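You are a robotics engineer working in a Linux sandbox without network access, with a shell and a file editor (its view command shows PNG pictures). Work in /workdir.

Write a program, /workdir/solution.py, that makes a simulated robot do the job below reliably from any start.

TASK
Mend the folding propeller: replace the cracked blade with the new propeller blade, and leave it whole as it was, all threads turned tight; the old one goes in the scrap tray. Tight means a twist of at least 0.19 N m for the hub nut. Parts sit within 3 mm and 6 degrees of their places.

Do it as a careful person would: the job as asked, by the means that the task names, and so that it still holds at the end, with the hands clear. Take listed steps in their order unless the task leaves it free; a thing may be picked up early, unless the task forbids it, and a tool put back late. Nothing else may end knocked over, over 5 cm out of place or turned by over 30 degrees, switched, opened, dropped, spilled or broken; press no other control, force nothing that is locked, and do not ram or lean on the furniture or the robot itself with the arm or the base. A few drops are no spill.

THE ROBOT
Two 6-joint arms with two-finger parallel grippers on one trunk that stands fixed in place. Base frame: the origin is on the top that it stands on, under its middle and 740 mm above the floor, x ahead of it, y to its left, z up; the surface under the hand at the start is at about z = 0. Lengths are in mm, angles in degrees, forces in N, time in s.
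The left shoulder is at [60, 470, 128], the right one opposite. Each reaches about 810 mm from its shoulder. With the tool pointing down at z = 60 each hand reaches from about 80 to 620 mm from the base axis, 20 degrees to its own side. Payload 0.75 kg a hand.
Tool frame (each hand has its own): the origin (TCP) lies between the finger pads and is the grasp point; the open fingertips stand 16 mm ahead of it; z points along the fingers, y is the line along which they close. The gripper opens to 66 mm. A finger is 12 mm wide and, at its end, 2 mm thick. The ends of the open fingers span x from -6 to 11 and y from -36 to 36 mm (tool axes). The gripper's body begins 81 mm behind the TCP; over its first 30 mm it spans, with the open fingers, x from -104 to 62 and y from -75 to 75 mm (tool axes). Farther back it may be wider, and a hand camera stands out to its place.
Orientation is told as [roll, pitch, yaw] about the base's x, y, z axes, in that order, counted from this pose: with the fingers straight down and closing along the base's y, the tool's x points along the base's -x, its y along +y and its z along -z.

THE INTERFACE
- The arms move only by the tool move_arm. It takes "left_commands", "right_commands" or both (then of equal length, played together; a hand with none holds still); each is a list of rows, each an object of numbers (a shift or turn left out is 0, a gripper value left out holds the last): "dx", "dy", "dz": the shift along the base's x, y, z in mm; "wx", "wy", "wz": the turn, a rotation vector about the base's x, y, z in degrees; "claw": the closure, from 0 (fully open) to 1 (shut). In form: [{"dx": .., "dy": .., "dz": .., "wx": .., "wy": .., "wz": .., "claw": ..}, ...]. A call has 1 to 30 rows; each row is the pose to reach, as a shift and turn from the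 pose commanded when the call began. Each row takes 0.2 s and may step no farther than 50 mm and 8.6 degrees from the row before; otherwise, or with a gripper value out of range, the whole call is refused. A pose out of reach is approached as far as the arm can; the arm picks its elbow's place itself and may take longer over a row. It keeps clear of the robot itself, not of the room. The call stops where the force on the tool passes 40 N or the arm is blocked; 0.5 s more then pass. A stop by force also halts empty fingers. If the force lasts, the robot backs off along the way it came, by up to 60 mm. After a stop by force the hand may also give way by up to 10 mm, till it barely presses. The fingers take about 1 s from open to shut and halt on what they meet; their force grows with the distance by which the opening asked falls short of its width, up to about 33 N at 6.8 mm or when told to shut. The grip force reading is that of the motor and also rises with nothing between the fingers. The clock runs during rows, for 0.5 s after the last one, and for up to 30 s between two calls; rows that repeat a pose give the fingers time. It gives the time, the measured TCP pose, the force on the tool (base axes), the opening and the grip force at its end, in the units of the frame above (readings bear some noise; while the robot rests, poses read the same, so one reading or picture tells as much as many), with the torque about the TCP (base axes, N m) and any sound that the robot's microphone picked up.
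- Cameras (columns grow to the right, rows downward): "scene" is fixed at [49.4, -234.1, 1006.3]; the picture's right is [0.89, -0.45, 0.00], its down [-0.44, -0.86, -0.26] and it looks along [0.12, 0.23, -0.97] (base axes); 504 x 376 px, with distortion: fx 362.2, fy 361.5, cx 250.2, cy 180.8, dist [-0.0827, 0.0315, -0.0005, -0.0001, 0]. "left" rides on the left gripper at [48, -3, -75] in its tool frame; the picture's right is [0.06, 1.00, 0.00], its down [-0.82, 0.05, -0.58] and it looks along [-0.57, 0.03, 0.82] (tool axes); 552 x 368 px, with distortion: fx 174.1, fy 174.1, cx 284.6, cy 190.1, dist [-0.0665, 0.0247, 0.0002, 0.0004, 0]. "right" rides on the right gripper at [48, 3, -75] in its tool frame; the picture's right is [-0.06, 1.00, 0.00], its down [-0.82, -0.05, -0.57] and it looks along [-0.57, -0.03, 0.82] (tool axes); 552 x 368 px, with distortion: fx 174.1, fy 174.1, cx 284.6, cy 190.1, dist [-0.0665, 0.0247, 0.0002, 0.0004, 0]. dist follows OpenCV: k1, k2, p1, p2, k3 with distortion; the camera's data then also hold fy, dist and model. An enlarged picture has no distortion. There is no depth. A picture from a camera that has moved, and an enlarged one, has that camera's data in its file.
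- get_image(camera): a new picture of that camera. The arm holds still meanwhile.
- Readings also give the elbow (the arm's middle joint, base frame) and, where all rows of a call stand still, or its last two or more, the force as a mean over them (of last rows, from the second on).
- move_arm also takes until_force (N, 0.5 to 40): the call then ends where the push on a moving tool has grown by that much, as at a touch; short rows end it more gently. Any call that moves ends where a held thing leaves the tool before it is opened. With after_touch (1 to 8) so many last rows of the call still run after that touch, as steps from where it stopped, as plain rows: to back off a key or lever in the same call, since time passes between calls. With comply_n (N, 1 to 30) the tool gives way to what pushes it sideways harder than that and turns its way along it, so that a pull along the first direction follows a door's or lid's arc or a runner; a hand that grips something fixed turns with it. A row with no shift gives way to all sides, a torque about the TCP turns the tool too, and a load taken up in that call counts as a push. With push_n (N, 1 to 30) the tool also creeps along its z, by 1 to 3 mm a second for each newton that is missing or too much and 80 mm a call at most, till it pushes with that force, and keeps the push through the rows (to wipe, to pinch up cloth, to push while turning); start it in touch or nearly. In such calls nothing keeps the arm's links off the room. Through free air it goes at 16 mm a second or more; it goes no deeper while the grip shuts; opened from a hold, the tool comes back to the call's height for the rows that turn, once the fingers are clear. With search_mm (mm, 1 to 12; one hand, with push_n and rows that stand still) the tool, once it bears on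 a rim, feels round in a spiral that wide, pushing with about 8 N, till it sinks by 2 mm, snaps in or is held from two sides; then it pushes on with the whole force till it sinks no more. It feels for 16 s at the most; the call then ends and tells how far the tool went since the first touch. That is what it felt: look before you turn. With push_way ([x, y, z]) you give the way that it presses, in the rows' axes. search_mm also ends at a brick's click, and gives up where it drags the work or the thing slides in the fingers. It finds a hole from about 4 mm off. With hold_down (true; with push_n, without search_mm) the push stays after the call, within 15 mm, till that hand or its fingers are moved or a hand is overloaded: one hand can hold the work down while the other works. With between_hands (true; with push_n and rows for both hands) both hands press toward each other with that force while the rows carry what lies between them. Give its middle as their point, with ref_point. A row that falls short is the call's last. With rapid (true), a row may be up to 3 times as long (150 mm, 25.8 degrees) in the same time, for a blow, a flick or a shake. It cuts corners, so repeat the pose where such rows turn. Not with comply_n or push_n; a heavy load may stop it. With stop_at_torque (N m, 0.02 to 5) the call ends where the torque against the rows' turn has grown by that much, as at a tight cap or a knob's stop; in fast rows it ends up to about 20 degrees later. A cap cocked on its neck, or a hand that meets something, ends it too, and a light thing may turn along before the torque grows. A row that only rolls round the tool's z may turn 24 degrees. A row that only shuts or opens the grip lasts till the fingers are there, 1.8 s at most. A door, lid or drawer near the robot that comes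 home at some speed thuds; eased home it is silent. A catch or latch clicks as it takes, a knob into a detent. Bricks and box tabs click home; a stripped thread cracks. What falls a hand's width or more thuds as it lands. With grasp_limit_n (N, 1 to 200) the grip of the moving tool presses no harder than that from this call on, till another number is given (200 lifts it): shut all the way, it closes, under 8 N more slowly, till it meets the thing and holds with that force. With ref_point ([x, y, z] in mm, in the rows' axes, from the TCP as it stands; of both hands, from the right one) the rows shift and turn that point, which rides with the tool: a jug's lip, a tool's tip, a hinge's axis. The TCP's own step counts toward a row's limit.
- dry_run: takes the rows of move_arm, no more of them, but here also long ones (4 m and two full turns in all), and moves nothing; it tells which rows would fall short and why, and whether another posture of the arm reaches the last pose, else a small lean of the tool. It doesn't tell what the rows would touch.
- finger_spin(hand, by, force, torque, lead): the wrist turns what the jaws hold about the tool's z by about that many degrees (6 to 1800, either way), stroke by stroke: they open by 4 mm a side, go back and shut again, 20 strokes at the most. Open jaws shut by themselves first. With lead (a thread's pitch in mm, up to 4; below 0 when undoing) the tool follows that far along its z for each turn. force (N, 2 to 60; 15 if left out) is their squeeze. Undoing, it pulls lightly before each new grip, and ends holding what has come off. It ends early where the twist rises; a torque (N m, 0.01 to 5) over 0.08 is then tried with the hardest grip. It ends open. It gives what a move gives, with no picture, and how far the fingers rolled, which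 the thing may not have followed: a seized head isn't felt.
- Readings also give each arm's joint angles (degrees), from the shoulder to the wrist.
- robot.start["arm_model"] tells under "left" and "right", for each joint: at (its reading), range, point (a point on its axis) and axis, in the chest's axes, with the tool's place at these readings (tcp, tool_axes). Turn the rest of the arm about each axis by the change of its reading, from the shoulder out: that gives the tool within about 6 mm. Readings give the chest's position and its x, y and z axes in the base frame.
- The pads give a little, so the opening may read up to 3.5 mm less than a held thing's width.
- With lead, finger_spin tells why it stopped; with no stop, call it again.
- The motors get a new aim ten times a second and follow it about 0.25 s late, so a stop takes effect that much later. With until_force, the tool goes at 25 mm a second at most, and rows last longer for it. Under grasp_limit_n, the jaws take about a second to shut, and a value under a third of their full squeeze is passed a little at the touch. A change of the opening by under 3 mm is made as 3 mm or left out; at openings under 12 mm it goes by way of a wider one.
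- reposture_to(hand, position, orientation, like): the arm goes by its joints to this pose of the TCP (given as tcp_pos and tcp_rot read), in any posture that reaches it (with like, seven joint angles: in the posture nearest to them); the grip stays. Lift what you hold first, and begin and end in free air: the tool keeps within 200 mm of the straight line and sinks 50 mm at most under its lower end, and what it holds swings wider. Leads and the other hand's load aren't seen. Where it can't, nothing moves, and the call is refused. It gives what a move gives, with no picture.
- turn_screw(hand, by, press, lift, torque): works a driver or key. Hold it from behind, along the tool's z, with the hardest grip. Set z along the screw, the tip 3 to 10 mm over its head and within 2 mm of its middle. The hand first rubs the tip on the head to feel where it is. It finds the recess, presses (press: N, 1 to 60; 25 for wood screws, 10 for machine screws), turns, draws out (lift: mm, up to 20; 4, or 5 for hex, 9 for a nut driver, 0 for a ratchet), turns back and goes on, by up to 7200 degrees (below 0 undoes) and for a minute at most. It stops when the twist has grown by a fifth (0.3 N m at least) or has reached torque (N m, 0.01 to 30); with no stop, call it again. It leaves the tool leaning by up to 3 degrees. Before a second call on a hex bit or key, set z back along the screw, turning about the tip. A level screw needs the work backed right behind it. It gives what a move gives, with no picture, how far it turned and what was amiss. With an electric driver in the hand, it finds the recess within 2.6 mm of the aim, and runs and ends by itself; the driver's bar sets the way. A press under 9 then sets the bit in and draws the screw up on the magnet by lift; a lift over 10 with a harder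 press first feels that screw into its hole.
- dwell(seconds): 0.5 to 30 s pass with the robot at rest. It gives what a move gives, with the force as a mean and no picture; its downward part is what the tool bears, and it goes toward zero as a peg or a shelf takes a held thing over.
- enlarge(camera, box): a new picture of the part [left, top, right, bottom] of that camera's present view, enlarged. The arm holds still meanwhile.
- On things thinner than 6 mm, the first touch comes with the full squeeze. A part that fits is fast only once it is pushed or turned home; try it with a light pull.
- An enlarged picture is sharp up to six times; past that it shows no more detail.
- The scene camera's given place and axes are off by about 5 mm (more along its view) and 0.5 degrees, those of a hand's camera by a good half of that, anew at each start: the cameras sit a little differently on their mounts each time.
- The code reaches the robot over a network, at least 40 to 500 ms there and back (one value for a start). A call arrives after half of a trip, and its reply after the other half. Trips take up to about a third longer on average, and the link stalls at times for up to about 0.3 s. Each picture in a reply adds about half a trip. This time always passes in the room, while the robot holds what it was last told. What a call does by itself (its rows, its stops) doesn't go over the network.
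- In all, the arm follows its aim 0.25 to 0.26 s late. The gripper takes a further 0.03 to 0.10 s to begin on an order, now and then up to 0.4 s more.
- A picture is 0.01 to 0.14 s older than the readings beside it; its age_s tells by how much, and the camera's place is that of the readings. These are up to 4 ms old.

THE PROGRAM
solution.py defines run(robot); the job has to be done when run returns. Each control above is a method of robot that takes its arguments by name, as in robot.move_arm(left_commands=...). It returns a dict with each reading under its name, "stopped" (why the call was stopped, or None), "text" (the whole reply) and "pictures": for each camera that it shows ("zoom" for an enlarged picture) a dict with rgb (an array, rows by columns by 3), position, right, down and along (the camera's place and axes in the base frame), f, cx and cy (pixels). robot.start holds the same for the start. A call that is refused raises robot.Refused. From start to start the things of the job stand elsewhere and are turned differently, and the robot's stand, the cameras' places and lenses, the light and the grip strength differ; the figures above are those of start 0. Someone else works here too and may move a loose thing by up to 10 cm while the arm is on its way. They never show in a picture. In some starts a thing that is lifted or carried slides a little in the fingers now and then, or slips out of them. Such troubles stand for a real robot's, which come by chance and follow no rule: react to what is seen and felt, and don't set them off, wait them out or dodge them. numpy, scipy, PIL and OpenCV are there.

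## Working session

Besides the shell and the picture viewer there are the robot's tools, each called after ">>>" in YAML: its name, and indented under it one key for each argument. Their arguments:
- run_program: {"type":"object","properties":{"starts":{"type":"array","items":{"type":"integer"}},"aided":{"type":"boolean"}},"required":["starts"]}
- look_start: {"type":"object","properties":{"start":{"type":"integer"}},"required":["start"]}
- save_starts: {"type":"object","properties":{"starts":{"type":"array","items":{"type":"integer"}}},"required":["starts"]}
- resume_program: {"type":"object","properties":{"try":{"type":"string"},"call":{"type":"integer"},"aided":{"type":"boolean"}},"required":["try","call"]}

Start 0 reads:
time: 0.0
left_tcp_pos: [339.3, 103.6, 247.4]
left_tcp_rot: [0.6, 0.4, 0.0]
left_force: [-1.8, 0.9, -1.0]
left_torque: [-0.02, 0.01, -0.02]
left_gripper_width: 65.9
left_grasp_force: 0.1
left_joint angles: [52.7, 22.6, 0.0, 54.8, 0.0, 103.3, 52.6]
left_elbow: [163.0, 334.0, 381.9]
right_tcp_pos: [300.9, -187.8, 278.4]
right_tcp_rot: [-0.4, 0.3, 0.1]
right_force: [-0.4, 0.4, 0.2]
right_torque: [0.01, -0.03, -0.03]
right_gripper_width: 65.9
right_grasp_force: 0.0
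right_joint angles: [49.5, 3.5, 0.0, 76.1, 0.0, 100.9, 49.4]
right_elbow: [110.9, -411.1, 424.0]
chest position: [-0.1, 0.1, 128.0]
chest axes: [[1.0, -0.0002, 0.0], [0.0002, 1.0, 0.0], [0.0, 0.0, 1.0]]
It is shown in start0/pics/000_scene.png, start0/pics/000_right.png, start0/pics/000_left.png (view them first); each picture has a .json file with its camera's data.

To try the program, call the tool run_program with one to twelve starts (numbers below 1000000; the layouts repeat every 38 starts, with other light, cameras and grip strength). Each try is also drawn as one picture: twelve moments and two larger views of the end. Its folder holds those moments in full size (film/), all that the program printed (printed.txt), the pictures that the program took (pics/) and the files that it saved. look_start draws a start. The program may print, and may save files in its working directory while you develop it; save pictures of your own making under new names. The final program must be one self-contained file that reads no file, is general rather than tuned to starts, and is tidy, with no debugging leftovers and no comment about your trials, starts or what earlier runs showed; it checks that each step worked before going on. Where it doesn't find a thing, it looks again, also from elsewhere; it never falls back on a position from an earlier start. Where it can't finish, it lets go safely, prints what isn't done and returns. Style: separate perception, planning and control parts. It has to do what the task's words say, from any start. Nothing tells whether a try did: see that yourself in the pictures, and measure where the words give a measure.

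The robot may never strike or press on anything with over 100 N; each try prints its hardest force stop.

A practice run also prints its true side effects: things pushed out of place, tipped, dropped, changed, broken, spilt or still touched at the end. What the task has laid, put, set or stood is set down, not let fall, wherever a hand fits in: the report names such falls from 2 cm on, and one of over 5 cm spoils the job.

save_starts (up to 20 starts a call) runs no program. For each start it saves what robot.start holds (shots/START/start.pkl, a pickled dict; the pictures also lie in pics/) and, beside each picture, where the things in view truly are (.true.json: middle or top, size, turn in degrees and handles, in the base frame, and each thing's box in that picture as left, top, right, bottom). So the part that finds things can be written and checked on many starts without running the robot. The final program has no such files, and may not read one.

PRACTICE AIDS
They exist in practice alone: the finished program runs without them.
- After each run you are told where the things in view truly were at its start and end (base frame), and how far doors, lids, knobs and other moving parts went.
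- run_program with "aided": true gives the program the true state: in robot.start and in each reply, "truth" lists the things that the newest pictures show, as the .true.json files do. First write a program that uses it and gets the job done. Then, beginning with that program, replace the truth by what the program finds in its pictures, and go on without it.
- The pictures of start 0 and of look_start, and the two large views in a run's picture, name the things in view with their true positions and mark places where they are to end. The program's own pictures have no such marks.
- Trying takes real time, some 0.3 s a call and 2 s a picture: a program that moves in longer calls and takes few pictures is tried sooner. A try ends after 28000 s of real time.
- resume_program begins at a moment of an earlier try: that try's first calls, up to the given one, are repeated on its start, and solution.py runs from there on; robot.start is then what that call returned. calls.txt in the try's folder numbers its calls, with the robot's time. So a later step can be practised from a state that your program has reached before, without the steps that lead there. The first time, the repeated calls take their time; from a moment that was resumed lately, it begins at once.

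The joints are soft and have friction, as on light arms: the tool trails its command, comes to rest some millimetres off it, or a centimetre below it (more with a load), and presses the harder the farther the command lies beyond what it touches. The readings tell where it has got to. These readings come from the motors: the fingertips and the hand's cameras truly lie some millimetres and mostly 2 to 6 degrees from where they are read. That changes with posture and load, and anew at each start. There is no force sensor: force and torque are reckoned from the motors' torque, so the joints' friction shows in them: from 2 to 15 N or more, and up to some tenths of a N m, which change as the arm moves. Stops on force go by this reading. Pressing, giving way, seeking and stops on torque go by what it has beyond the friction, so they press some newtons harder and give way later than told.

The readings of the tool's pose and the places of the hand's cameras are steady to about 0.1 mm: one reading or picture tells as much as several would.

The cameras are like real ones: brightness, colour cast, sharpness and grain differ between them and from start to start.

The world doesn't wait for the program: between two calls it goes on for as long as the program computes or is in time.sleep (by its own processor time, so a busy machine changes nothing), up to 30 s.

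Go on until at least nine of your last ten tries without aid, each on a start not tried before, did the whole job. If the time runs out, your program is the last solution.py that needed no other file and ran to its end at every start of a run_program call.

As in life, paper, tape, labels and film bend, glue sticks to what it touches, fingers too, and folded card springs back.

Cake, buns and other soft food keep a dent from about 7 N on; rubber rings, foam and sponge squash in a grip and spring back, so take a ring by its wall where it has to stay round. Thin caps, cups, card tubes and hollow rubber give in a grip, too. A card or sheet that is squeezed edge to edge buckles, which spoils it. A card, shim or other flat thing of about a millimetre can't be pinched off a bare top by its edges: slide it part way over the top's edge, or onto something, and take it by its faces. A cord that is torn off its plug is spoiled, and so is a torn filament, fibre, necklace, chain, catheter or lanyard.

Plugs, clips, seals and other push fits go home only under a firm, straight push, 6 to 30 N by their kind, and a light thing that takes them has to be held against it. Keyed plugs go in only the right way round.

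```bash
cd /workdir; ls -laR . | head -50; cat start0/pics/*.json; nproc; free -g; python3 -c "import cv2, scipy, numpy; print(cv2.__version__, scipy.__version__, numpy.__version__)"
```

```text
.:
total 16
drwxr-xr-x  4 agent agent 4096 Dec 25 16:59 .
drwxr-xr-x 22 root  root  4096 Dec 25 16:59 ..
drwxr-xr-x  2 agent agent 4096 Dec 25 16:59 pics
drwxr-xr-x  3 agent agent 4096 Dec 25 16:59 start0

./pics:
total 8
drwxr-xr-x 2 agent agent 4096 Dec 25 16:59 .
drwxr-xr-x 4 agent agent 4096 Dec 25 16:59 ..

./start0:
total 12
drwxr-xr-x 3 agent agent 4096 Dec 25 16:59 .
drwxr-xr-x 4 agent agent 4096 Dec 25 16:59 ..
drwxr-xr-x 2 agent agent 4096 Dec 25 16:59 pics

./start0/pics:
total 828
drwxr-xr-x 2 agent agent   4096 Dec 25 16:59 .
drwxr-xr-x 3 agent agent   4096 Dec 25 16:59 ..
-rw-r--r-- 1 agent agent    273 Jan  1  1970 000_left.json
-rw-r--r-- 1 agent agent 263171 Jan  1  1970 000_left.png
-rw-r--r-- 1 agent agent    275 Jan  1  1970 000_right.json
-rw-r--r-- 1 agent agent 299236 Jan  1  1970 000_right.png
-rw-r--r-- 1 agent agent    272 Jan  1  1970 000_scene.json
-rw-r--r-- 1 agent agent 256083 Jan  1  1970 000_scene.png
{"position": [293.5, 100.2, 323.8], "right": [-0.0588, 0.9982, 0.0104], "down": [0.8215, 0.0423, 0.5687], "along": [0.5672, 0.0419, -0.8225], "f": 174.1, "cx": 284.6, "cy": 190.1, "fy": 174.1, "dist": [-0.0665, 0.0247, 0.0002, 0.0004, 0], "model": "radial", "age_s": 0.034}{"position": [253.9, -184.9, 353.5], "right": [0.0586, 0.9983, -0.0079], "down": [0.8208, -0.0437, 0.5695], "along": [0.5682, -0.0399, -0.822], "f": 174.1, "cx": 284.6, "cy": 190.1, "fy": 174.1, "dist": [-0.0665, 0.0247, 0.0002, 0.0004, 0], "model": "radial", "age_s": 0.021}{"position": [49.4, -234.1, 1006.3], "right": [0.891, -0.454, 0.0], "down": [-0.4389, -0.8614, -0.2555], "along":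 [0.116, 0.2277, -0.9668], "f": 362.2, "cx": 250.2, "cy": 180.8, "fy": 361.5, "dist": [-0.0827, 0.0315, -0.0005, -0.0001, 0], "model": "radial", "age_s": 0.06}2
               total        used        free      shared  buff/cache   available
Mem:               3           0           3           0           0           3
Swap:              0           0           0
4.12.0 1.16.1 2.3.5
```

View /workdir/start0/pics/000_scene.png

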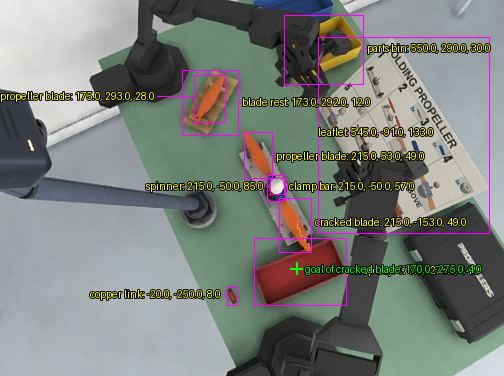

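View /workdir/start0/pics/000_right.png

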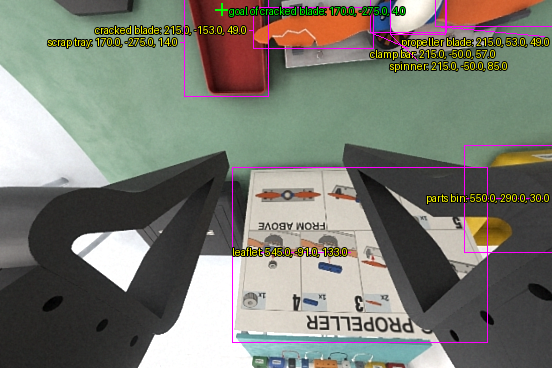

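View /workdir/start0/pics/000_left.png

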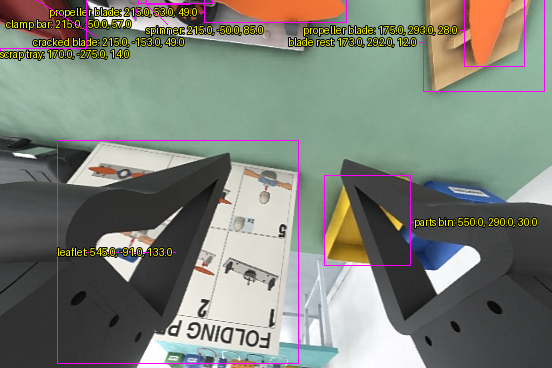

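>>> save_starts:
  starts: [0,1,2,3,4,5,6,7,8,9,10,11,12,13,14,15,16,17,18,19]

```text
shots/0: start.pkl, pics/000_scene.true.json, pics/000_right.true.json, pics/000_left.true.json
shots/1: start.pkl, pics/000_scene.true.json, pics/000_right.true.json, pics/000_left.true.json
shots/2: start.pkl, pics/000_scene.true.json, pics/000_right.true.json, pics/000_left.true.json
shots/3: start.pkl, pics/000_scene.true.json, pics/000_right.true.json, pics/000_left.true.json
shots/4: start.pkl, pics/000_scene.true.json, pics/000_right.true.json, pics/000_left.true.json
shots/5: start.pkl, pics/000_scene.true.json, pics/000_right.true.json, pics/000_left.true.json
shots/6: start.pkl, pics/000_scene.true.json, pics/000_right.true.json, pics/000_left.true.json
shots/7: start.pkl, pics/000_scene.true.json, pics/000_right.true.json, pics/000_left.true.json
shots/8: start.pkl, pics/000_scene.true.json, pics/000_right.true.json, pics/000_left.true.json
shots/9: start.pkl, pics/000_scene.true.json, pics/000_right.true.json, pics/000_left.true.json
shots/10: start.pkl, pics/000_scene.true.json, pics/000_right.true.json, pics/000_left.true.json
shots/11: start.pkl, pics/000_scene.true.json, pics/000_right.true.json, pics/000_left.true.json
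shots/12: start.pkl, pics/000_scene.true.json, pics/000_right.true.json, pics/000_left.true.json
shots/13: start.pkl, pics/000_scene.true.json, pics/000_right.true.json, pics/000_left.true.json
shots/14: start.pkl, pics/000_scene.true.json, pics/000_right.true.json, pics/000_left.true.json
shots/15: start.pkl, pics/000_scene.true.json, pics/000_right.true.json, pics/000_left.true.json
shots/16: start.pkl, pics/000_scene.true.json, pics/000_right.true.json, pics/000_left.true.json
shots/17: start.pkl, pics/000_scene.true.json, pics/000_right.true.json, pics/000_left.true.json
shots/18: start.pkl, pics/000_scene.true.json, pics/000_right.true.json, pics/000_left.true.json
shots/19: start.pkl, pics/000_scene.true.json, pics/000_right.true.json, pics/000_left.true.json
```

```bash
cd /workdir; ls -R shots | head -30; cat shots/0/*/*scene*.true.json 2>/dev/null || cat shots/0/*.true.json
```

```text
shots:
0
1
10
11
12
13
14
15
16
17
18
19
2
3
4
5
6
7
8
9

shots/0:
pics
start.pkl

shots/0/pics:
000_left.json
000_left.png
000_left.true.json
{"time_s": 0.0, "things": [{"name": "propeller blade", "centre": [175.0, 293.0, 28.0], "size": [175.0, 38.0, 8.0], "yaw": 37.0, "tilt": 0, "foot_top_z": [24.0, 32.0], "box": [194, 75, 225, 122]}, {"name": "propeller blade", "centre": [215.0, 53.0, 49.0], "size": [175.0, 38.0, 8.0], "yaw": 90.0, "tilt": 0, "foot_top_z": [45.0, 53.0], "box": [244, 132, 272, 178]}, {"name": "clamp bar", "centre": [215.0, -50.0, 57.0], "size": [74.0, 24.0, 9.0], "yaw": -90.0, "tilt": 0, "foot_top_z": [53.0, 62.0], "box": [267, 175, 285, 201]}, {"name": "spinner", "centre": [215.0, -50.0, 85.0], "size": [36.0, 36.0, 46.0], "yaw": -90.0, "tilt": 0, "foot_top_z": [62.0, 108.0], "box": [270, 178, 284, 194]}, {"name": "cracked blade", "centre": [215.0, -153.0, 49.0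], "size": [175.0, 38.0, 8.0], "yaw": -90.0, "tilt": 0, "foot_top_z": [45.0, 53.0], "box": [279, 198, 311, 252]}, {"name": "scrap tray", "top": [170.0, -275.0, 4.0], "size": [90.0, 220.0], "yaw": -95.0}, {"name": "scrap tray", "centre": [170.0, -275.0, 14.0], "size": [100.0, 230.0, 28.0], "yaw": -95.0, "tilt": 0, "foot_top_z": [0.0, 28.0], "box": [254, 238, 346, 305]}, {"name": "leaflet", "centre": [545.0, -91.0, 133.0], "size": [420.0, 193.0, 265.0], "yaw": -92.0, "tilt": 0, "foot_top_z": [0.0, 265.0], "box": [318, 37, 489, 233]}, {"name": "blade rest", "centre": [173.0, 292.0, 12.0], "size": [90.0, 200.0, 24.0], "yaw": -53.0, "tilt": 0, "foot_top_z": [0.0, 24.0], "box": [182, 70, 238, 135]}, {"name": "parts bin", "centre": [550.0, 290.0, 30.0], "size": [130.0, 230.0, 60.0], "yaw": -90.0, "tilt": 0, "foot_top_z": [0.0, 60.0], "box": [284, 15, 363, 84]}, {"name": "copper link", "centre": [-20.0, -250.0, 8.0], "size": [42.0, 14.0, 16.0], "yaw": -90.0, "tilt": 0, "foot_top_z": [0.0, 17.0], "box": [227, 287, 237, 305]}]}
```

>>> save_starts:
  starts: [20,21,22,23,24,25,26,27,28,29,30,31,32,33,34,35,36,37,38,39]

```text
shots/20: start.pkl, pics/000_scene.true.json, pics/000_right.true.json, pics/000_left.true.json
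shots/21: start.pkl, pics/000_scene.true.json, pics/000_right.true.json, pics/000_left.true.json
shots/22: start.pkl, pics/000_scene.true.json, pics/000_right.true.json, pics/000_left.true.json
shots/23: start.pkl, pics/000_scene.true.json, pics/000_right.true.json, pics/000_left.true.json
shots/24: start.pkl, pics/000_scene.true.json, pics/000_right.true.json, pics/000_left.true.json
shots/25: start.pkl, pics/000_scene.true.json, pics/000_right.true.json, pics/000_left.true.json
shots/26: start.pkl, pics/000_scene.true.json, pics/000_right.true.json, pics/000_left.true.json
shots/27: start.pkl, pics/000_scene.true.json, pics/000_right.true.json, pics/000_left.true.json
shots/28: start.pkl, pics/000_scene.true.json, pics/000_right.true.json, pics/000_left.true.json
shots/29: start.pkl, pics/000_scene.true.json, pics/000_right.true.json, pics/000_left.true.json
shots/30: start.pkl, pics/000_scene.true.json, pics/000_right.true.json, pics/000_left.true.json
shots/31: start.pkl, pics/000_scene.true.json, pics/000_right.true.json, pics/000_left.true.json
shots/32: start.pkl, pics/000_scene.true.json, pics/000_right.true.json, pics/000_left.true.json
shots/33: start.pkl, pics/000_scene.true.json, pics/000_right.true.json, pics/000_left.true.json
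shots/34: start.pkl, pics/000_scene.true.json, pics/000_right.true.json, pics/000_left.true.json
shots/35: start.pkl, pics/000_scene.true.json, pics/000_right.true.json, pics/000_left.true.json
shots/36: start.pkl, pics/000_scene.true.json, pics/000_right.true.json, pics/000_left.true.json
shots/37: start.pkl, pics/000_scene.true.json, pics/000_right.true.json, pics/000_left.true.json
shots/38: start.pkl, pics/000_scene.true.json, pics/000_right.true.json, pics/000_left.true.json
shots/39: start.pkl, pics/000_scene.true.json, pics/000_right.true.json, pics/000_left.true.json
```

```bash
cd /workdir; cat > summ.py <<'E'
import json,pickle
for s in range(40):
    t=json.load(open(f'shots/{s}/pics/000_scene.true.json'))
    st=pickle.load(open(f'shots/{s}/start.pkl','rb'))
    print(s, 'scene',st['pictures']['scene']['position'], 'L',st['left_tcp_pos'],'R',st['right_tcp_pos'])
    for th in t['things']:
        if 'centre' in th: print('    ',th['name'],th['centre'],th['size'],th['yaw'])
E
python3 summ.py | head -150; python3 -c "
import pickle
st=pickle.load(open('/workdir/shots/0/start.pkl','rb'))
for k,v in st.items():
    if k!='pictures': print(k,':',v)
print({k:{a:b for a,b in v.items() if a!='rgb'} for k,v in st['pictures'].items()})
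"
```

```text
0 scene [  49.4 -234.1 1006.3] L [339.3, 103.6, 247.4] R [300.9, -187.8, 278.4]
     propeller blade [175.0, 293.0, 28.0] [175.0, 38.0, 8.0] 37.0
     propeller blade [215.0, 53.0, 49.0] [175.0, 38.0, 8.0] 90.0
     clamp bar [215.0, -50.0, 57.0] [74.0, 24.0, 9.0] -90.0
     spinner [215.0, -50.0, 85.0] [36.0, 36.0, 46.0] -90.0
     cracked blade [215.0, -153.0, 49.0] [175.0, 38.0, 8.0] -90.0
     scrap tray [170.0, -275.0, 14.0] [100.0, 230.0, 28.0] -95.0
     leaflet [545.0, -91.0, 133.0] [420.0, 193.0, 265.0] -92.0
     blade rest [173.0, 292.0, 12.0] [90.0, 200.0, 24.0] -53.0
     parts bin [550.0, 290.0, 30.0] [130.0, 230.0, 60.0] -90.0
     copper link [-20.0, -250.0, 8.0] [42.0, 14.0, 16.0] -90.0
1 scene [-284.5 -396.2  822.8] L [334.8, 117.0, 247.8] R [272.6, -99.7, 295.9]
     propeller blade [172.0, 288.0, 28.0] [175.0, 38.0, 8.0] 32.0
     propeller blade [165.0, 103.0, 49.0] [175.0, 38.0, 8.0] 90.0
     clamp bar [165.0, 0.0, 57.0] [74.0, 24.0, 9.0] -90.0
     spinner [165.0, 0.0, 85.0] [36.0, 36.0, 46.0] -90.0
     cracked blade [165.0, -103.0, 49.0] [175.0, 38.0, 8.0] -90.0
     leaflet [482.0, -15.0, 133.0] [420.0, 193.0, 265.0] -94.0
     blade rest [170.0, 288.0, 12.0] [90.0, 200.0, 24.0] -58.0
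     scrap tray [130.0, -250.0, 14.0] [100.0, 230.0, 28.0] -111.0
     parts bin [500.0, 340.0, 30.0] [130.0, 230.0, 60.0] -90.0
2 scene [-240.4 -249.3 1331.1] L [328.2, 134.6, 247.7] R [316.3, -159.3, 248.0]
     propeller blade [115.0, 266.0, 28.0] [175.0, 38.0, 8.0] 25.0
     propeller blade [165.0, 103.0, 49.0] [175.0, 38.0, 8.0] 90.0
     clamp bar [165.0, 0.0, 57.0] [74.0, 24.0, 9.0] -90.0
     spinner [165.0, 0.0, 85.0] [36.0, 36.0, 46.0] -90.0
     cracked blade [165.0, -103.0, 49.0] [175.0, 38.0, 8.0] -90.0
     leaflet [516.0, -18.0, 133.0] [420.0, 193.0, 265.0] -99.0
     scrap tray [143.0, -276.0, 14.0] [100.0, 230.0, 28.0] -93.0
     blade rest [113.0, 265.0, 12.0] [90.0, 200.0, 24.0] -65.0
     parts bin [500.0, 340.0, 30.0] [130.0, 230.0, 60.0] -90.0
     field case [520.0, -430.0, 38.0] [300.0, 210.0, 75.0] -90.0
3 scene [ -32.9  -52.2 1056. ] L [342.5, 240.4, 248.8] R [288.3, -33.3, 246.4]
     propeller blade [269.0, 372.0, 28.0] [175.0, 38.0, 8.0] -5.0
     propeller blade [215.0, 153.0, 49.0] [175.0, 38.0, 8.0] 90.0
     clamp bar [215.0, 50.0, 57.0] [74.0, 24.0, 9.0] -90.0
     spinner [215.0, 50.0, 85.0] [36.0, 36.0, 46.0] -90.0
     cracked blade [215.0, -53.0, 49.0] [175.0, 38.0, 8.0] -90.0
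     blade rest [267.0, 372.0, 12.0] [90.0, 200.0, 24.0] -95.0
     leaflet [549.0, 48.0, 133.0] [420.0, 193.0, 265.0] -94.0
     scrap tray [247.0, -273.0, 14.0] [100.0, 230.0, 28.0] -72.0
     parts bin [550.0, 390.0, 30.0] [130.0, 230.0, 60.0] -90.0
     copper link [-20.0, -150.0, 8.0] [42.0, 14.0, 16.0] -90.0
     parts bin [550.0, 560.0, 30.0] [130.0, 230.0, 60.0] -90.0
4 scene [ -85.1   21.3 1114.7] L [261.2, 327.4, 352.5] R [396.0, -469.6, 204.5]
     propeller blade [288.0, 428.0, 28.0] [175.0, 38.0, 8.0] 15.0
     propeller blade [215.0, 203.0, 49.0] [175.0, 38.0, 8.0] 90.0
     clamp bar [215.0, 100.0, 57.0] [74.0, 24.0, 9.0] -90.0
     spinner [215.0, 100.0, 85.0] [36.0, 36.0, 46.0] -90.0
     cracked blade [215.0, -3.0, 49.0] [175.0, 38.0, 8.0] -90.0
     field case [570.0, -330.0, 38.0] [300.0, 210.0, 75.0] -90.0
     blade rest [286.0, 427.0, 12.0] [90.0, 200.0, 24.0] -75.0
     scrap tray [227.0, -221.0, 14.0] [100.0, 230.0, 28.0] -127.0
     leaflet [497.0, 100.0, 133.0] [420.0, 193.0, 265.0] -99.0
5 scene [-116.7 -186.4 1026.5] L [325.7, 139.3, 273.7] R [318.2, -155.1, 292.8]
     propeller blade [123.0, 297.0, 28.0] [175.0, 38.0, 8.0] 9.0
     propeller blade [165.0, 103.0, 49.0] [175.0, 38.0, 8.0] 90.0
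     clamp bar [165.0, 0.0, 57.0] [74.0, 24.0, 9.0] -90.0
     spinner [165.0, 0.0, 85.0] [36.0, 36.0, 46.0] -90.0
     cracked blade [165.0, -103.0, 49.0] [175.0, 38.0, 8.0] -90.0
     leaflet [446.0, -10.0, 133.0] [420.0, 193.0, 265.0] -88.0
     scrap tray [144.0, -268.0, 14.0] [100.0, 230.0, 28.0] -120.0
     parts bin [500.0, 340.0, 30.0] [130.0, 230.0, 60.0] -90.0
     blade rest [121.0, 297.0, 12.0] [90.0, 200.0, 24.0] -81.0
     field case [520.0, -430.0, 38.0] [300.0, 210.0, 75.0] -90.0
6 scene [ -95.7 -233.5 1078. ] L [277.0, 314.1, 351.3] R [395.9, -469.5, 204.5]
     propeller blade [254.0, 351.0, 28.0] [175.0, 38.0, 8.0] 16.0
     propeller blade [165.0, 203.0, 49.0] [175.0, 38.0, 8.0] 90.0
     clamp bar [165.0, 100.0, 57.0] [74.0, 24.0, 9.0] -90.0
     spinner [165.0, 100.0, 85.0] [36.0, 36.0, 46.0] -90.0
     cracked blade [165.0, -3.0, 49.0] [175.0, 38.0, 8.0] -90.0
     field case [520.0, -330.0, 38.0] [300.0, 210.0, 75.0] -90.0
     scrap tray [254.0, -230.0, 14.0] [100.0, 230.0, 28.0] -79.0
     blade rest [252.0, 350.0, 12.0] [90.0, 200.0, 24.0] -74.0
     leaflet [505.0, 80.0, 133.0] [420.0, 193.0, 265.0] -87.0
     parts bin [500.0, 440.0, 30.0] [130.0, 230.0, 60.0] -90.0
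7 scene [ -57.7 -161.6 1094.9] L [319.4, 153.4, 248.1] R [315.0, -161.5, 291.5]
     propeller blade [181.0, 297.0, 28.0] [175.0, 38.0, 8.0] 26.0
     propeller blade [215.0, 103.0, 49.0] [175.0, 38.0, 8.0] 90.0
     clamp bar [215.0, 0.0, 57.0] [74.0, 24.0, 9.0] -90.0
     spinner [215.0, 0.0, 85.0] [36.0, 36.0, 46.0] -90.0
     cracked blade [215.0, -103.0, 49.0] [175.0, 38.0, 8.0] -90.0
     leaflet [517.0, 2.0, 133.0] [420.0, 193.0, 265.0] -98.0
     blade rest [179.0, 297.0, 12.0] [90.0, 200.0, 24.0] -64.0
     scrap tray [293.0, -344.0, 14.0] [100.0, 230.0, 28.0] -75.0
     parts bin [550.0, 340.0, 30.0] [130.0, 230.0, 60.0] -90.0
     copper link [-20.0, -200.0, 8.0] [42.0, 14.0, 16.0] -90.0
     field case [570.0, -430.0, 38.0] [300.0, 210.0, 75.0] -90.0
8 scene [-250.3  702.6  680. ] L [385.9, 390.0, 249.2] R [396.0, -470.1, 204.9]
     propeller blade [102.0, 305.0, 28.0] [175.0, 38.0, 8.0] 17.0
     propeller blade [115.0, 103.0, 49.0] [175.0, 38.0, 8.0] 90.0
     clamp bar [115.0, 0.0, 57.0] [74.0, 24.0, 9.0] -90.0
     spinner [115.0, 0.0, 85.0] [36.0, 36.0, 46.0] -90.0
     cracked blade [115.0, -103.0, 49.0] [175.0, 38.0, 8.0] -90.0
     field case [470.0, -430.0, 38.0] [300.0, 210.0, 75.0] -90.0
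     parts bin [450.0, 340.0, 30.0] [130.0, 230.0, 60.0] -90.0
     parts bin [450.0, 510.0, 30.0] [130.0, 230.0, 60.0] -90.0
     blade rest [101.0, 304.0, 12.0] [90.0, 200.0, 24.0] -73.0
     leaflet [452.0, 7.0, 133.0] [420.0, 193.0, 265.0] -81.0
9 scene [-261.  -620.1  660.6] L [273.3, 99.0, 281.5] R [327.6, -134.3, 269.1]
     propeller blade [202.0, 305.0, 28.0] [175.0, 38.0, 8.0] -34.0
     propeller blade [215.0, 103.0, 49.0] [175.0, 38.0, 8.0] 90.0
     clamp bar [215.0, 0.0, 57.0] [74.0, 24.0, 9.0] -90.0
     spinner [215.0, 0.0, 85.0] [36.0, 36.0, 46.0] -90.0
     cracked blade [215.0, -103.0, 49.0] [175.0, 38.0, 8.0] -90.0
     leaflet [516.0, -3.0, 133.0] [420.0, 193.0, 265.0] -83.0
     scrap tray [246.0, -296.0, 14.0] [100.0, 230.0, 28.0] -101.0
     blade rest [200.0, 306.0, 12.0] [90.0, 200.0, 24.0] -124.0
     copper link [-20.0, -200.0, 8.0] [42.0, 14.0, 16.0] -90.0
     field case [570.0, -430.0, 38.0] [300.0, 210.0, 75.0] -90.0
10 scene [ -94.9   78.2 1066.7] L [346.2, 76.1, 246.7] R [299.8, -189.4, 294.6]
     propeller blade [193.0, 237.0, 28.0] [175.0, 38.0, 8.0] -7.0
     propeller blade [215.0, 53.0, 49.0] [175.0, 38.0, 8.0] 90.0
     clamp bar [215.0, -50.0, 57.0] [74.0, 24.0, 9.0] -90.0
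     spinner [215.0, -50.0, 85.0] [36.0, 36.0, 46.0] -90.0
     cracked blade [215.0, -153.0, 49.0] [175.0, 38.0, 8.0] -90.0
     leaflet [433.0, -45.0, 133.0] [420.0, 193.0, 265.0] -94.0
     blade rest [191.0, 237.0, 12.0] [90.0, 200.0, 24.0] -97.0
     scrap tray [301.0, -392.0, 14.0] [100.0, 230.0, 28.0] -79.0
     parts bin [550.0, 290.0, 30.0] [130.0, 230.0, 60.0] -90.0
     copper link [-20.0, -250.0, 8.0] [42.0, 14.0, 16.0] -90.0
11 scene [-132.7  243.7 1014.7] L [320.0, 152.4, 248.0] R [315.9, -159.9, 248.9]
     propeller blade [132.0, 295.0, 28.0] [175.0, 38.0, 8.0] -5.0
     propeller blade [165.0, 103.0, 49.0] [175.0, 38.0, 8.0] 90.0
     clamp bar [165.0, 0.0, 57.0] [74.0, 24.0, 9.0] -90.0
     spinner [165.0, 0.0, 85.0] [36.0, 36.0, 46.0] -90.0
     cracked blade [165.0, -103.0, 49.0] [175.0, 38.0, 8.0] -90.0
     leaflet [438.0, -3.0, 133.0] [420.0, 193.0, 265.0] -102.0
     scrap tray [189.0, -308.0, 14.0] [100.0, 230.0, 28.0] -94.0
     blade rest [131.0, 295.0, 12.0] [90.0, 200.0, 24.0] -95.0
     parts bin [500.0, 340.0, 30.0] [130.0, 230.0, 60.0] -90.0
     field case [520.0, -430.0, 38.0] [300.0, 210.0, 75.0] -90.0
12 scene [ -81.2   71.2 1048.9] L [348.4, 232.8, 249.1] R [284.6, -56.5, 272.8]
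     propeller blade [305.0, 370.0, 28.0] [175.0, 38.0, 8.0] -11.0
     propeller blade [215.0, 153.0, 49.0] [175.0, 38.0, 8.0] 90.0
     clamp bar [215.0, 50.0, 57.0] [74.0, 24.0, 9.0] -90.0
     spinner [215.0, 50.0, 85.0] [36.0, 36.0, 46.0] -90.0
     cracked blade [215.0, -53.0, 49.0] [175.0, 38.0, 8.0] -90.0
     leaflet [468.0, 54.0, 133.0] [420.0, 193.0, 265.0] -82.0
     blade rest [303.0, 370.0, 12.0] [90.0, 200.0, 24.0] -101.0
     parts bin [550.0, 390.0, 30.0] [130.0, 230.0, 60.0] -90.0
     scrap tray [178.0, -285.0, 14.0] [100.0, 230.0, 28.0] -94.0
     copper link [-20.0, -150.0, 8.0] [42.0, 14.0, 16.0] -90.0
     parts bin [550.0, 560.0, 30.0] [130.0, 230.0, 60.0] -90.0
13 scene [ -56.9   96.4 1032.3] L [315.9, 160.7, 279.9] R [258.3, -132.3, 297.4]
     propeller blade [254.0, 292.0, 28.0] [175.0, 38.0, 8.0] -9.0
     propeller blade [165.0, 103.0, 49.0] [175.0, 38.0, 8.0] 90.0
     clamp bar [165.0, 0.0, 57.0] [74.0, 24.0, 9.0] -90.0
     spinner [165.0, 0.0, 85.0] [36.0, 36.0, 46.0] -90.0
     cracked blade [165.0, -103.0, 49.0] [175.0, 38.0, 8.0] -90.0
stopped : None
text : time: 0.0
left_tcp_pos: [339.3, 103.6, 247.4]
left_tcp_rot: [0.6, 0.4, 0.0]
left_force: [-1.8, 0.9, -1.0]
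left_torque: [-0.02, 0.01, -0.02]
left_gripper_width: 65.9
left_grasp_force: 0.1
left_joint angles: [52.7, 22.6, 0.0, 54.8, 0.0, 103.3, 52.6]
left_elbow: [163.0, 334.0, 381.9]
right_tcp_pos: [300.9, -187.8, 278.4]
right_tcp_rot: [-0.4, 0.3, 0.1]
right_force: [-0.4, 0.4, 0.2]
right_torque: [0.01, -0.03, -0.03]
right_gripper_width: 65.9
right_grasp_force: 0.0
right_joint angles: [49.5, 3.5, 0.0, 76.1, 0.0, 100.9, 49.4]
right_elbow: [110.9, -411.1, 424.0]
chest position: [-0.1, 0.1, 128.0]
chest axes: [[1.0, -0.0002, 0.0], [0.0002, 1.0, 0.0], [0.0, 0.0, 1.0]]
time : 0.0
left_tcp_pos : [339.3, 103.6, 247.4]
left_tcp_rot : [0.6, 0.4, 0.0]
left_force : [-1.8, 0.9, -1.0]
left_torque : [-0.02, 0.01, -0.02]
left_gripper_width : 65.9
left_grasp_force : 0.1
left_joint angles : [52.7, 22.6, 0.0, 54.8, 0.0, 103.3, 52.6]
left_elbow : [163.0, 334.0, 381.9]
right_tcp_pos : [300.9, -187.8, 278.4]
right_tcp_rot : [-0.4, 0.3, 0.1]
right_force : [-0.4, 0.4, 0.2]
right_torque : [0.01, -0.03, -0.03]
right_gripper_width : 65.9
right_grasp_force : 0.0
right_joint angles : [49.5, 3.5, 0.0, 76.1, 0.0, 100.9, 49.4]
right_elbow : [110.9, -411.1, 424.0]
chest position : [-0.1, 0.1, 128.0]
chest axes : [[1.0, -0.0002, 0.0], [0.0002, 1.0, 0.0], [0.0, 0.0, 1.0]]
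arm_model : {'left': {'at': [52.7, 22.64, 0.0, 54.78, -0.02, 103.33, 52.62], 'range': [[-175.0, 175.0], [-104.0, 70.0], [0.0, 0.0], [2.0, 178.0], [-175.0, 175.0], [-105.0, 126.0], [-175.0, 175.0]], 'point': [[60.0, 470.0, -48.0], [60.0, 470.0, 0.0], [60.0, 470.0, 0.0], [163.3, 334.4, 254.0], [281.6, 179.1, 297.6], [340.7, 101.5, 319.3], [339.9, 102.6, 214.6]], 'axis': [[0.0, 0.0, -1.0], [0.7955, 0.606, 0.0], [0.0, 0.0, 0.0], [0.7955, 0.606, 0.0], [-0.5914, 0.7764, -0.2178], [0.7954, 0.606, 0.0003], [0.0077, -0.0107, 0.9999]], 'slides': [False, False, False, False, False, False, False], 'tcp': [339.2, 103.6, 119.6], 'tool_axes': [[-1.0, 0.0005, 0.0069], [0.0005, 0.9999, 0.0107], [-0.0069, 0.0107, -0.9999]]}, 'right': {'at': [49.5, 3.53, 0.0, 76.07, 0.03, 100.95, 49.39], 'range': [[-175.0, 175.0], [-104.0, 70.0], [0.0, 0.0], [2.0, 178.0], [-175.0, 175.0], [-105.0, 126.0], [-175.0, 175.0]], 'point': [[60.0, -470.0, -48.0], [60.0, -470.0, 0.0], [60.0, -470.0, 0.0], [110.6, -410.8, 295.8], [238.3, -261.2, 331.9], [302.2, -186.4, 350.0], [301.5, -187.1, 245.2]], 'axis': [[0.0, 0.0, 1.0], [-0.7604, 0.6494, 0.0], [0.0, 0.0, 0.0], [-0.7604, 0.6494, 0.0], [0.6387, 0.7479, 0.1806], [-0.7605, 0.6493, 0.0005], [-0.0065, -0.0069, -1.0]], 'slides': [False, False, False, False, False, False, False], 'tcp': [301.0, -187.7, 150.2], 'tool_axes': [[-1.0, -0.0013, 0.0058], [-0.0014, 1.0, -0.0069], [-0.0057, -0.0069, -1.0]]}}
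{'scene': {'position': array([  49.4, -234.1, 1006.3]), 'right': array([ 0.891, -0.454,  0.   ]), 'down': array([-0.4389, -0.8614, -0.2555]), 'along': array([ 0.116 ,  0.2277, -0.9668]), 'f': 362.2, 'cx': 250.2, 'cy': 180.8, 'fy': 361.5, 'dist': array([-0.0827,  0.0315, -0.0005, -0.0001,  0.    ]), 'model': 'radial', 'age_s': 0.06}, 'right': {'position': array([ 253.9, -184.9,  353.5]), 'right': array([ 0.0586,  0.9983, -0.0079]), 'down': array([ 0.8208, -0.0437,  0.5695]), 'along': array([ 0.5682, -0.0399, -0.822 ]), 'f': 174.1, 'cx': 284.6, 'cy': 190.1, 'fy': 174.1, 'dist': array([-0.0665,  0.0247,  0.0002,  0.0004,  0.    ]), 'model': 'radial', 'age_s': 0.021}, 'left': {'position': array([293.5, 100.2, 323.8]), 'right': array([-0.0588,  0.9982,  0.0104]), 'down': array([0.8215, 0.0423, 0.5687]), 'along': array([ 0.5672,  0.0419, -0.8225]), 'f': 174.1, 'cx': 284.6, 'cy': 190.1, 'fy': 174.1, 'dist': array([-0.0665,  0.0247,  0.0002,  0.0004,  0.    ]), 'model': 'radial', 'age_s': 0.034}}Traceback (most recent call last):
  File "/workdir/summ.py", line 7, in <module>
    if 'centre' in th: print('    ',th['name'],th['centre'],th['size'],th['yaw'])
                       ~~~~~^^^^^^^^^^^^^^^^^^^^^^^^^^^^^^^^^^^^^^^^^^^^^^^^^^^^^
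BrokenPipeError: [Errno 32] Broken pipe
```

```bash
cd /workdir; cat > summ.py <<'E'
import json,pickle,numpy as np,cv2
ims=[]
for s in range(40):
    st=pickle.load(open(f'shots/{s}/start.pkl','rb'))
    d={}
    for cam in ('scene','left','right'):
        t=json.load(open(f'shots/{s}/pics/000_{cam}.true.json'))
        for th in t['things']:
            if 'centre' in th:
                n=th['name']
                if n=='propeller blade' and th['centre'][2]<40: n='new'
                d[n]=[int(v) for v in th['centre'][:2]]+[int(th['yaw'])]
    print(s, 'cam',st['pictures']['scene']['position'].round().astype(int), 'L',np.round(st['left_tcp_pos']).astype(int),'R',np.round(st['right_tcp_pos']).astype(int), np.round(st['left_tcp_rot']).astype(int),np.round(st['right_tcp_rot']).astype(int),{k[:5]:d.get(k) for k in ('spinner','cracked blade','new','scrap tray','leaflet')}, [k for k in d if k not in ('spinner','cracked blade','new','scrap tray','leaflet','propeller blade','clamp bar','blade rest','parts bin','field case','copper link')])
    im=st['pictures']['scene']['rgb'].copy()
    cv2.putText(im,str(s),(5,25),0,0.8,(255,0,0),2)
    ims.append(im)
for k in range(4):
    m=ims[k*12:(k+1)*12]
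    m+= [np.zeros_like(ims[0])]*(12-len(m))
    cv2.imwrite(f'pics/mont{k}.png',np.vstack([np.hstack(m[i*4:i*4+4]) for i in range(3)])[:,:,::-1])
E
python3 summ.py
```

```text
0 cam [  49 -234 1006] L [339 104 247] R [ 301 -188  278] [1 0 0] [0 0 0] {'spinn': [215, -50, -90], 'crack': [215, -153, -90], 'new': [175, 293, 37], 'scrap': [170, -275, -95], 'leafl': [545, -91, -92]} []
1 cam [-284 -396  823] L [335 117 248] R [ 273 -100  296] [0 0 0] [-1  0  0] {'spinn': [165, 0, -90], 'crack': [165, -103, -90], 'new': [172, 288, 32], 'scrap': [130, -250, -111], 'leafl': [482, -15, -94]} []
2 cam [-240 -249 1331] L [328 135 248] R [ 316 -159  248] [0 0 0] [-1  0  0] {'spinn': [165, 0, -90], 'crack': [165, -103, -90], 'new': [115, 266, 25], 'scrap': [143, -276, -93], 'leafl': [516, -18, -99]} []
3 cam [ -33  -52 1056] L [342 240 249] R [288 -33 246] [0 0 0] [-1  0  0] {'spinn': [215, 50, -90], 'crack': [215, -53, -90], 'new': [269, 372, -5], 'scrap': [247, -273, -72], 'leafl': [549, 48, -94]} []
4 cam [ -85   21 1115] L [261 327 352] R [ 396 -470  204] [0 0 0] [0 1 0] {'spinn': [215, 100, -90], 'crack': [215, -3, -90], 'new': [288, 428, 15], 'scrap': [227, -221, -127], 'leafl': [497, 100, -99]} []
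5 cam [-117 -186 1026] L [326 139 274] R [ 318 -155  293] [0 0 0] [0 0 0] {'spinn': [165, 0, -90], 'crack': [165, -103, -90], 'new': [123, 297, 9], 'scrap': [144, -268, -120], 'leafl': [446, -10, -88]} []
6 cam [ -96 -234 1078] L [277 314 351] R [ 396 -470  204] [0 0 0] [0 1 0] {'spinn': [165, 100, -90], 'crack': [165, -3, -90], 'new': [254, 351, 16], 'scrap': [254, -230, -79], 'leafl': [505, 80, -87]} []
7 cam [ -58 -162 1095] L [319 153 248] R [ 315 -162  292] [0 0 0] [0 0 0] {'spinn': [215, 0, -90], 'crack': [215, -103, -90], 'new': [181, 297, 26], 'scrap': [293, -344, -75], 'leafl': [517, 2, -98]} []
8 cam [-250  703  680] L [386 390 249] R [ 396 -470  205] [0 0 0] [0 1 0] {'spinn': [115, 0, -90], 'crack': [115, -103, -90], 'new': [102, 305, 17], 'scrap': None, 'leafl': [452, 7, -81]} []
9 cam [-261 -620  661] L [273  99 282] R [ 328 -134  269] [1 0 0] [0 0 0] {'spinn': [215, 0, -90], 'crack': [215, -103, -90], 'new': [202, 305, -34], 'scrap': [246, -296, -101], 'leafl': [516, -3, -83]} []
10 cam [ -95   78 1067] L [346  76 247] R [ 300 -189  295] [1 0 0] [0 0 0] {'spinn': [215, -50, -90], 'crack': [215, -153, -90], 'new': [193, 237, -7], 'scrap': [301, -392, -79], 'leafl': [433, -45, -94]} []
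11 cam [-133  244 1015] L [320 152 248] R [ 316 -160  249] [0 0 0] [0 0 0] {'spinn': [165, 0, -90], 'crack': [165, -103, -90], 'new': [132, 295, -5], 'scrap': [189, -308, -94], 'leafl': [438, -3, -102]} []
12 cam [ -81   71 1049] L [348 233 249] R [285 -56 273] [0 0 0] [-1  0  0] {'spinn': [215, 50, -90], 'crack': [215, -53, -90], 'new': [305, 370, -11], 'scrap': [178, -285, -94], 'leafl': [468, 54, -82]} []
13 cam [ -57   96 1032] L [316 161 280] R [ 258 -132  297] [0 0 0] [-1  0  0] {'spinn': [165, 0, -90], 'crack': [165, -103, -90], 'new': [254, 292, -9], 'scrap': [174, -297, -128], 'leafl': [521, 35, -92]} []
14 cam [-136   13 1008] L [317 158 248] R [ 318 -156  248] [1 0 0] [0 0 0] {'spinn': [165, 0, -90], 'crack': [165, -103, -90], 'new': [152, 262, -22], 'scrap': [132, -268, -86], 'leafl': [409, 14, -92]} []
15 cam [-440 -733 1514] L [342  95 247] R [ 308 -174  248] [1 0 0] [0 0 0] {'spinn': [215, 0, -90], 'crack': [215, -103, -90], 'new': [193, 238, 4], 'scrap': [262, -284, -104], 'leafl': [573, 5, -98]} []
16 cam [-119   92  994] L [335 116 247] R [ 324 -143  248] [1 0 0] [0 0 0] {'spinn': [215, 0, -90], 'crack': [215, -103, -90], 'new': [241, 269, 22], 'scrap': [171, -297, -118], 'leafl': [547, 22, -86]} []
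17 cam [-164 -313 1353] L [305 180 249] R [288 -38 247] [0 0 0] [-1  0  0] {'spinn': [215, 50, -90], 'crack': [215, -53, -90], 'new': [243, 364, 37], 'scrap': [203, -288, -123], 'leafl': [560, 15, -97]} []
18 cam [-136  176 1093] L [280 312 332] R [ 396 -470  204] [0 0 0] [0 1 0] {'spinn': [215, 100, -90], 'crack': [215, -3, -90], 'new': [308, 436, 13], 'scrap': [213, -131, -114], 'leafl': [476, 96, -83]} []
19 cam [-132 -238 1094] L [354 478 320] R [ 396 -470  205] [0 0 0] [0 0 0] {'spinn': [165, 100, -90], 'crack': [165, -3, -90], 'new': [257, 375, 1], 'scrap': [196, -237, -81], 'leafl': None} []
20 cam [-273 -414  859] L [351 228 249] R [352 -46 239] [0 0 0] [-1  1  0] {'spinn': [215, 50, -90], 'crack': [215, -53, -90], 'new': [187, 342, 17], 'scrap': [219, -286, -105], 'leafl': [468, 44, -104]} []
21 cam [-140 -188 1004] L [309 174 248] R [ 269 -109  288] [1 0 0] [-1  0  0] {'spinn': [165, 0, -90], 'crack': [165, -103, -90], 'new': [201, 331, 24], 'scrap': [169, -260, -78], 'leafl': [434, 3, -82]} []
22 cam [  26  -28 1109] L [348  65 247] R [ 298 -193  278] [1 0 0] [0 0 0] {'spinn': [215, -50, -90], 'crack': [215, -153, -90], 'new': [167, 231, -15], 'scrap': [295, -371, -61], 'leafl': [574, -17, -101]} []
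23 cam [  -1   93 1023] L [320 152 285] R [ 321 -149  274] [0 0 0] [-1  0  0] {'spinn': [165, 0, -90], 'crack': [165, -103, -90], 'new': [210, 275, 34], 'scrap': [151, -243, -64], 'leafl': [517, 24, -82]} []
24 cam [-311  486  742] L [304 182 278] R [ 339 -102  247] [1 0 0] [-1  0  0] {'spinn': [215, 50, -90], 'crack': [215, -53, -90], 'new': [227, 340, 38], 'scrap': [202, -266, -118], 'leafl': [554, 74, -80]} []
25 cam [-160  243 1349] L [265 119 295] R [ 338 -105  247] [1 0 0] [-1  0  0] {'spinn': [215, 0, -90], 'crack': [215, -103, -90], 'new': [163, 308, 24], 'scrap': [202, -215, -97], 'leafl': [558, 12, -100]} []
26 cam [ -572 -1204  1008] L [317 159 248] R [350 -58 247] [0 0 0] [-1  0  0] {'spinn': [215, 50, -90], 'crack': [215, -53, -90], 'new': [247, 288, 3], 'scrap': [305, -289, -84], 'leafl': [514, 40, -83]} []
27 cam [-350 -497  717] L [349 232 249] R [342 -91 247] [0 0 0] [-1  0  0] {'spinn': [215, 50, -90], 'crack': [215, -53, -90], 'new': [277, 382, 5], 'scrap': [305, -270, -82], 'leafl': [431, 50, -102]} []
28 cam [-203 -616  838] L [309 366 285] R [ 396 -471  204] [0 0 0] [0 1 0] {'spinn': [215, 100, -90], 'crack': [215, -3, -90], 'new': [263, 398, -18], 'scrap': [195, -254, -64], 'leafl': [403, 84, -85]} []
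29 cam [-124  114 1046] L [325 265 298] R [349 -59 247] [0 0 0] [-1  0  0] {'spinn': [165, 50, -90], 'crack': [165, -53, -90], 'new': [146, 313, 16], 'scrap': [245, -279, -115], 'leafl': [514, 61, -79]} []
30 cam [-319  134 1304] L [312 169 248] R [ 317 -159  248] [1 0 0] [0 0 0] {'spinn': [165, 0, -90], 'crack': [165, -103, -90], 'new': [135, 251, -5], 'scrap': [185, -233, -71], 'leafl': [460, -9, -91]} []
31 cam [-122   97 1071] L [384 282 248] R [281 -73 276] [0 0 0] [0 0 0] {'spinn': [215, 50, -90], 'crack': [215, -53, -90], 'new': [300, 375, -26], 'scrap': [249, -296, -98], 'leafl': [427, 45, -86]} []
32 cam [ -39  -80 1118] L [389 384 282] R [ 396 -469  205] [0 0 0] [0 1 0] {'spinn': [215, 100, -90], 'crack': [215, -3, -90], 'new': [277, 405, 14], 'scrap': [196, -214, -118], 'leafl': [525, 127, -92]} []
33 cam [-148  -24 1098] L [349  62 247] R [ 309 -282  323] [1 0 0] [0 0 0] {'spinn': [215, -50, -90], 'crack': [215, -153, -90], 'new': [197, 270, 34], 'scrap': [272, -392, -120], 'leafl': [460, -38, -88]} []
34 cam [-279  489  702] L [348  69 247] R [ 289 -205  295] [1 0 0] [0 0 0] {'spinn': [215, -50, -90], 'crack': [215, -153, -90], 'new': [241, 245, -23], 'scrap': [297, -372, -82], 'leafl': [545, -57, -80]} []
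35 cam [-334 -502  800] L [296 297 308] R [ 396 -470  205] [0 0 0] [0 1 0] {'spinn': [215, 100, -90], 'crack': [215, -3, -90], 'new': [277, 416, 8], 'scrap': [313, -246, -110], 'leafl': [560, 94, -102]} []
36 cam [ -68   56 1029] L [334 253 249] R [341 -97 248] [0 0 0] [-1  0  0] {'spinn': [215, 50, -90], 'crack': [215, -53, -90], 'new': [279, 344, -37], 'scrap': [188, -273, -94], 'leafl': [571, 92, -90]} []
37 cam [ -38 -164 1061] L [361 257 249] R [342 -90 247] [0 0 0] [-1  0  0] {'spinn': [215, 50, -90], 'crack': [215, -53, -90], 'new': [250, 349, 16], 'scrap': [308, -267, -98], 'leafl': [508, 74, -88]} []
38 cam [  -4 -211 1002] L [338 106 248] R [ 302 -186  249] [0 0 0] [0 0 0] {'spinn': [215, -50, -90], 'crack': [215, -153, -90], 'new': [175, 293, 37], 'scrap': [170, -275, -95], 'leafl': [545, -91, -92]} []
39 cam [-328 -573  618] L [329 132 248] R [341 -96 247] [1 0 0] [-1  0  0] {'spinn': [165, 0, -90], 'crack': [165, -103, -90], 'new': [172, 288, 32], 'scrap': [130, -250, -111], 'leafl': [482, -15, -94]} []
```

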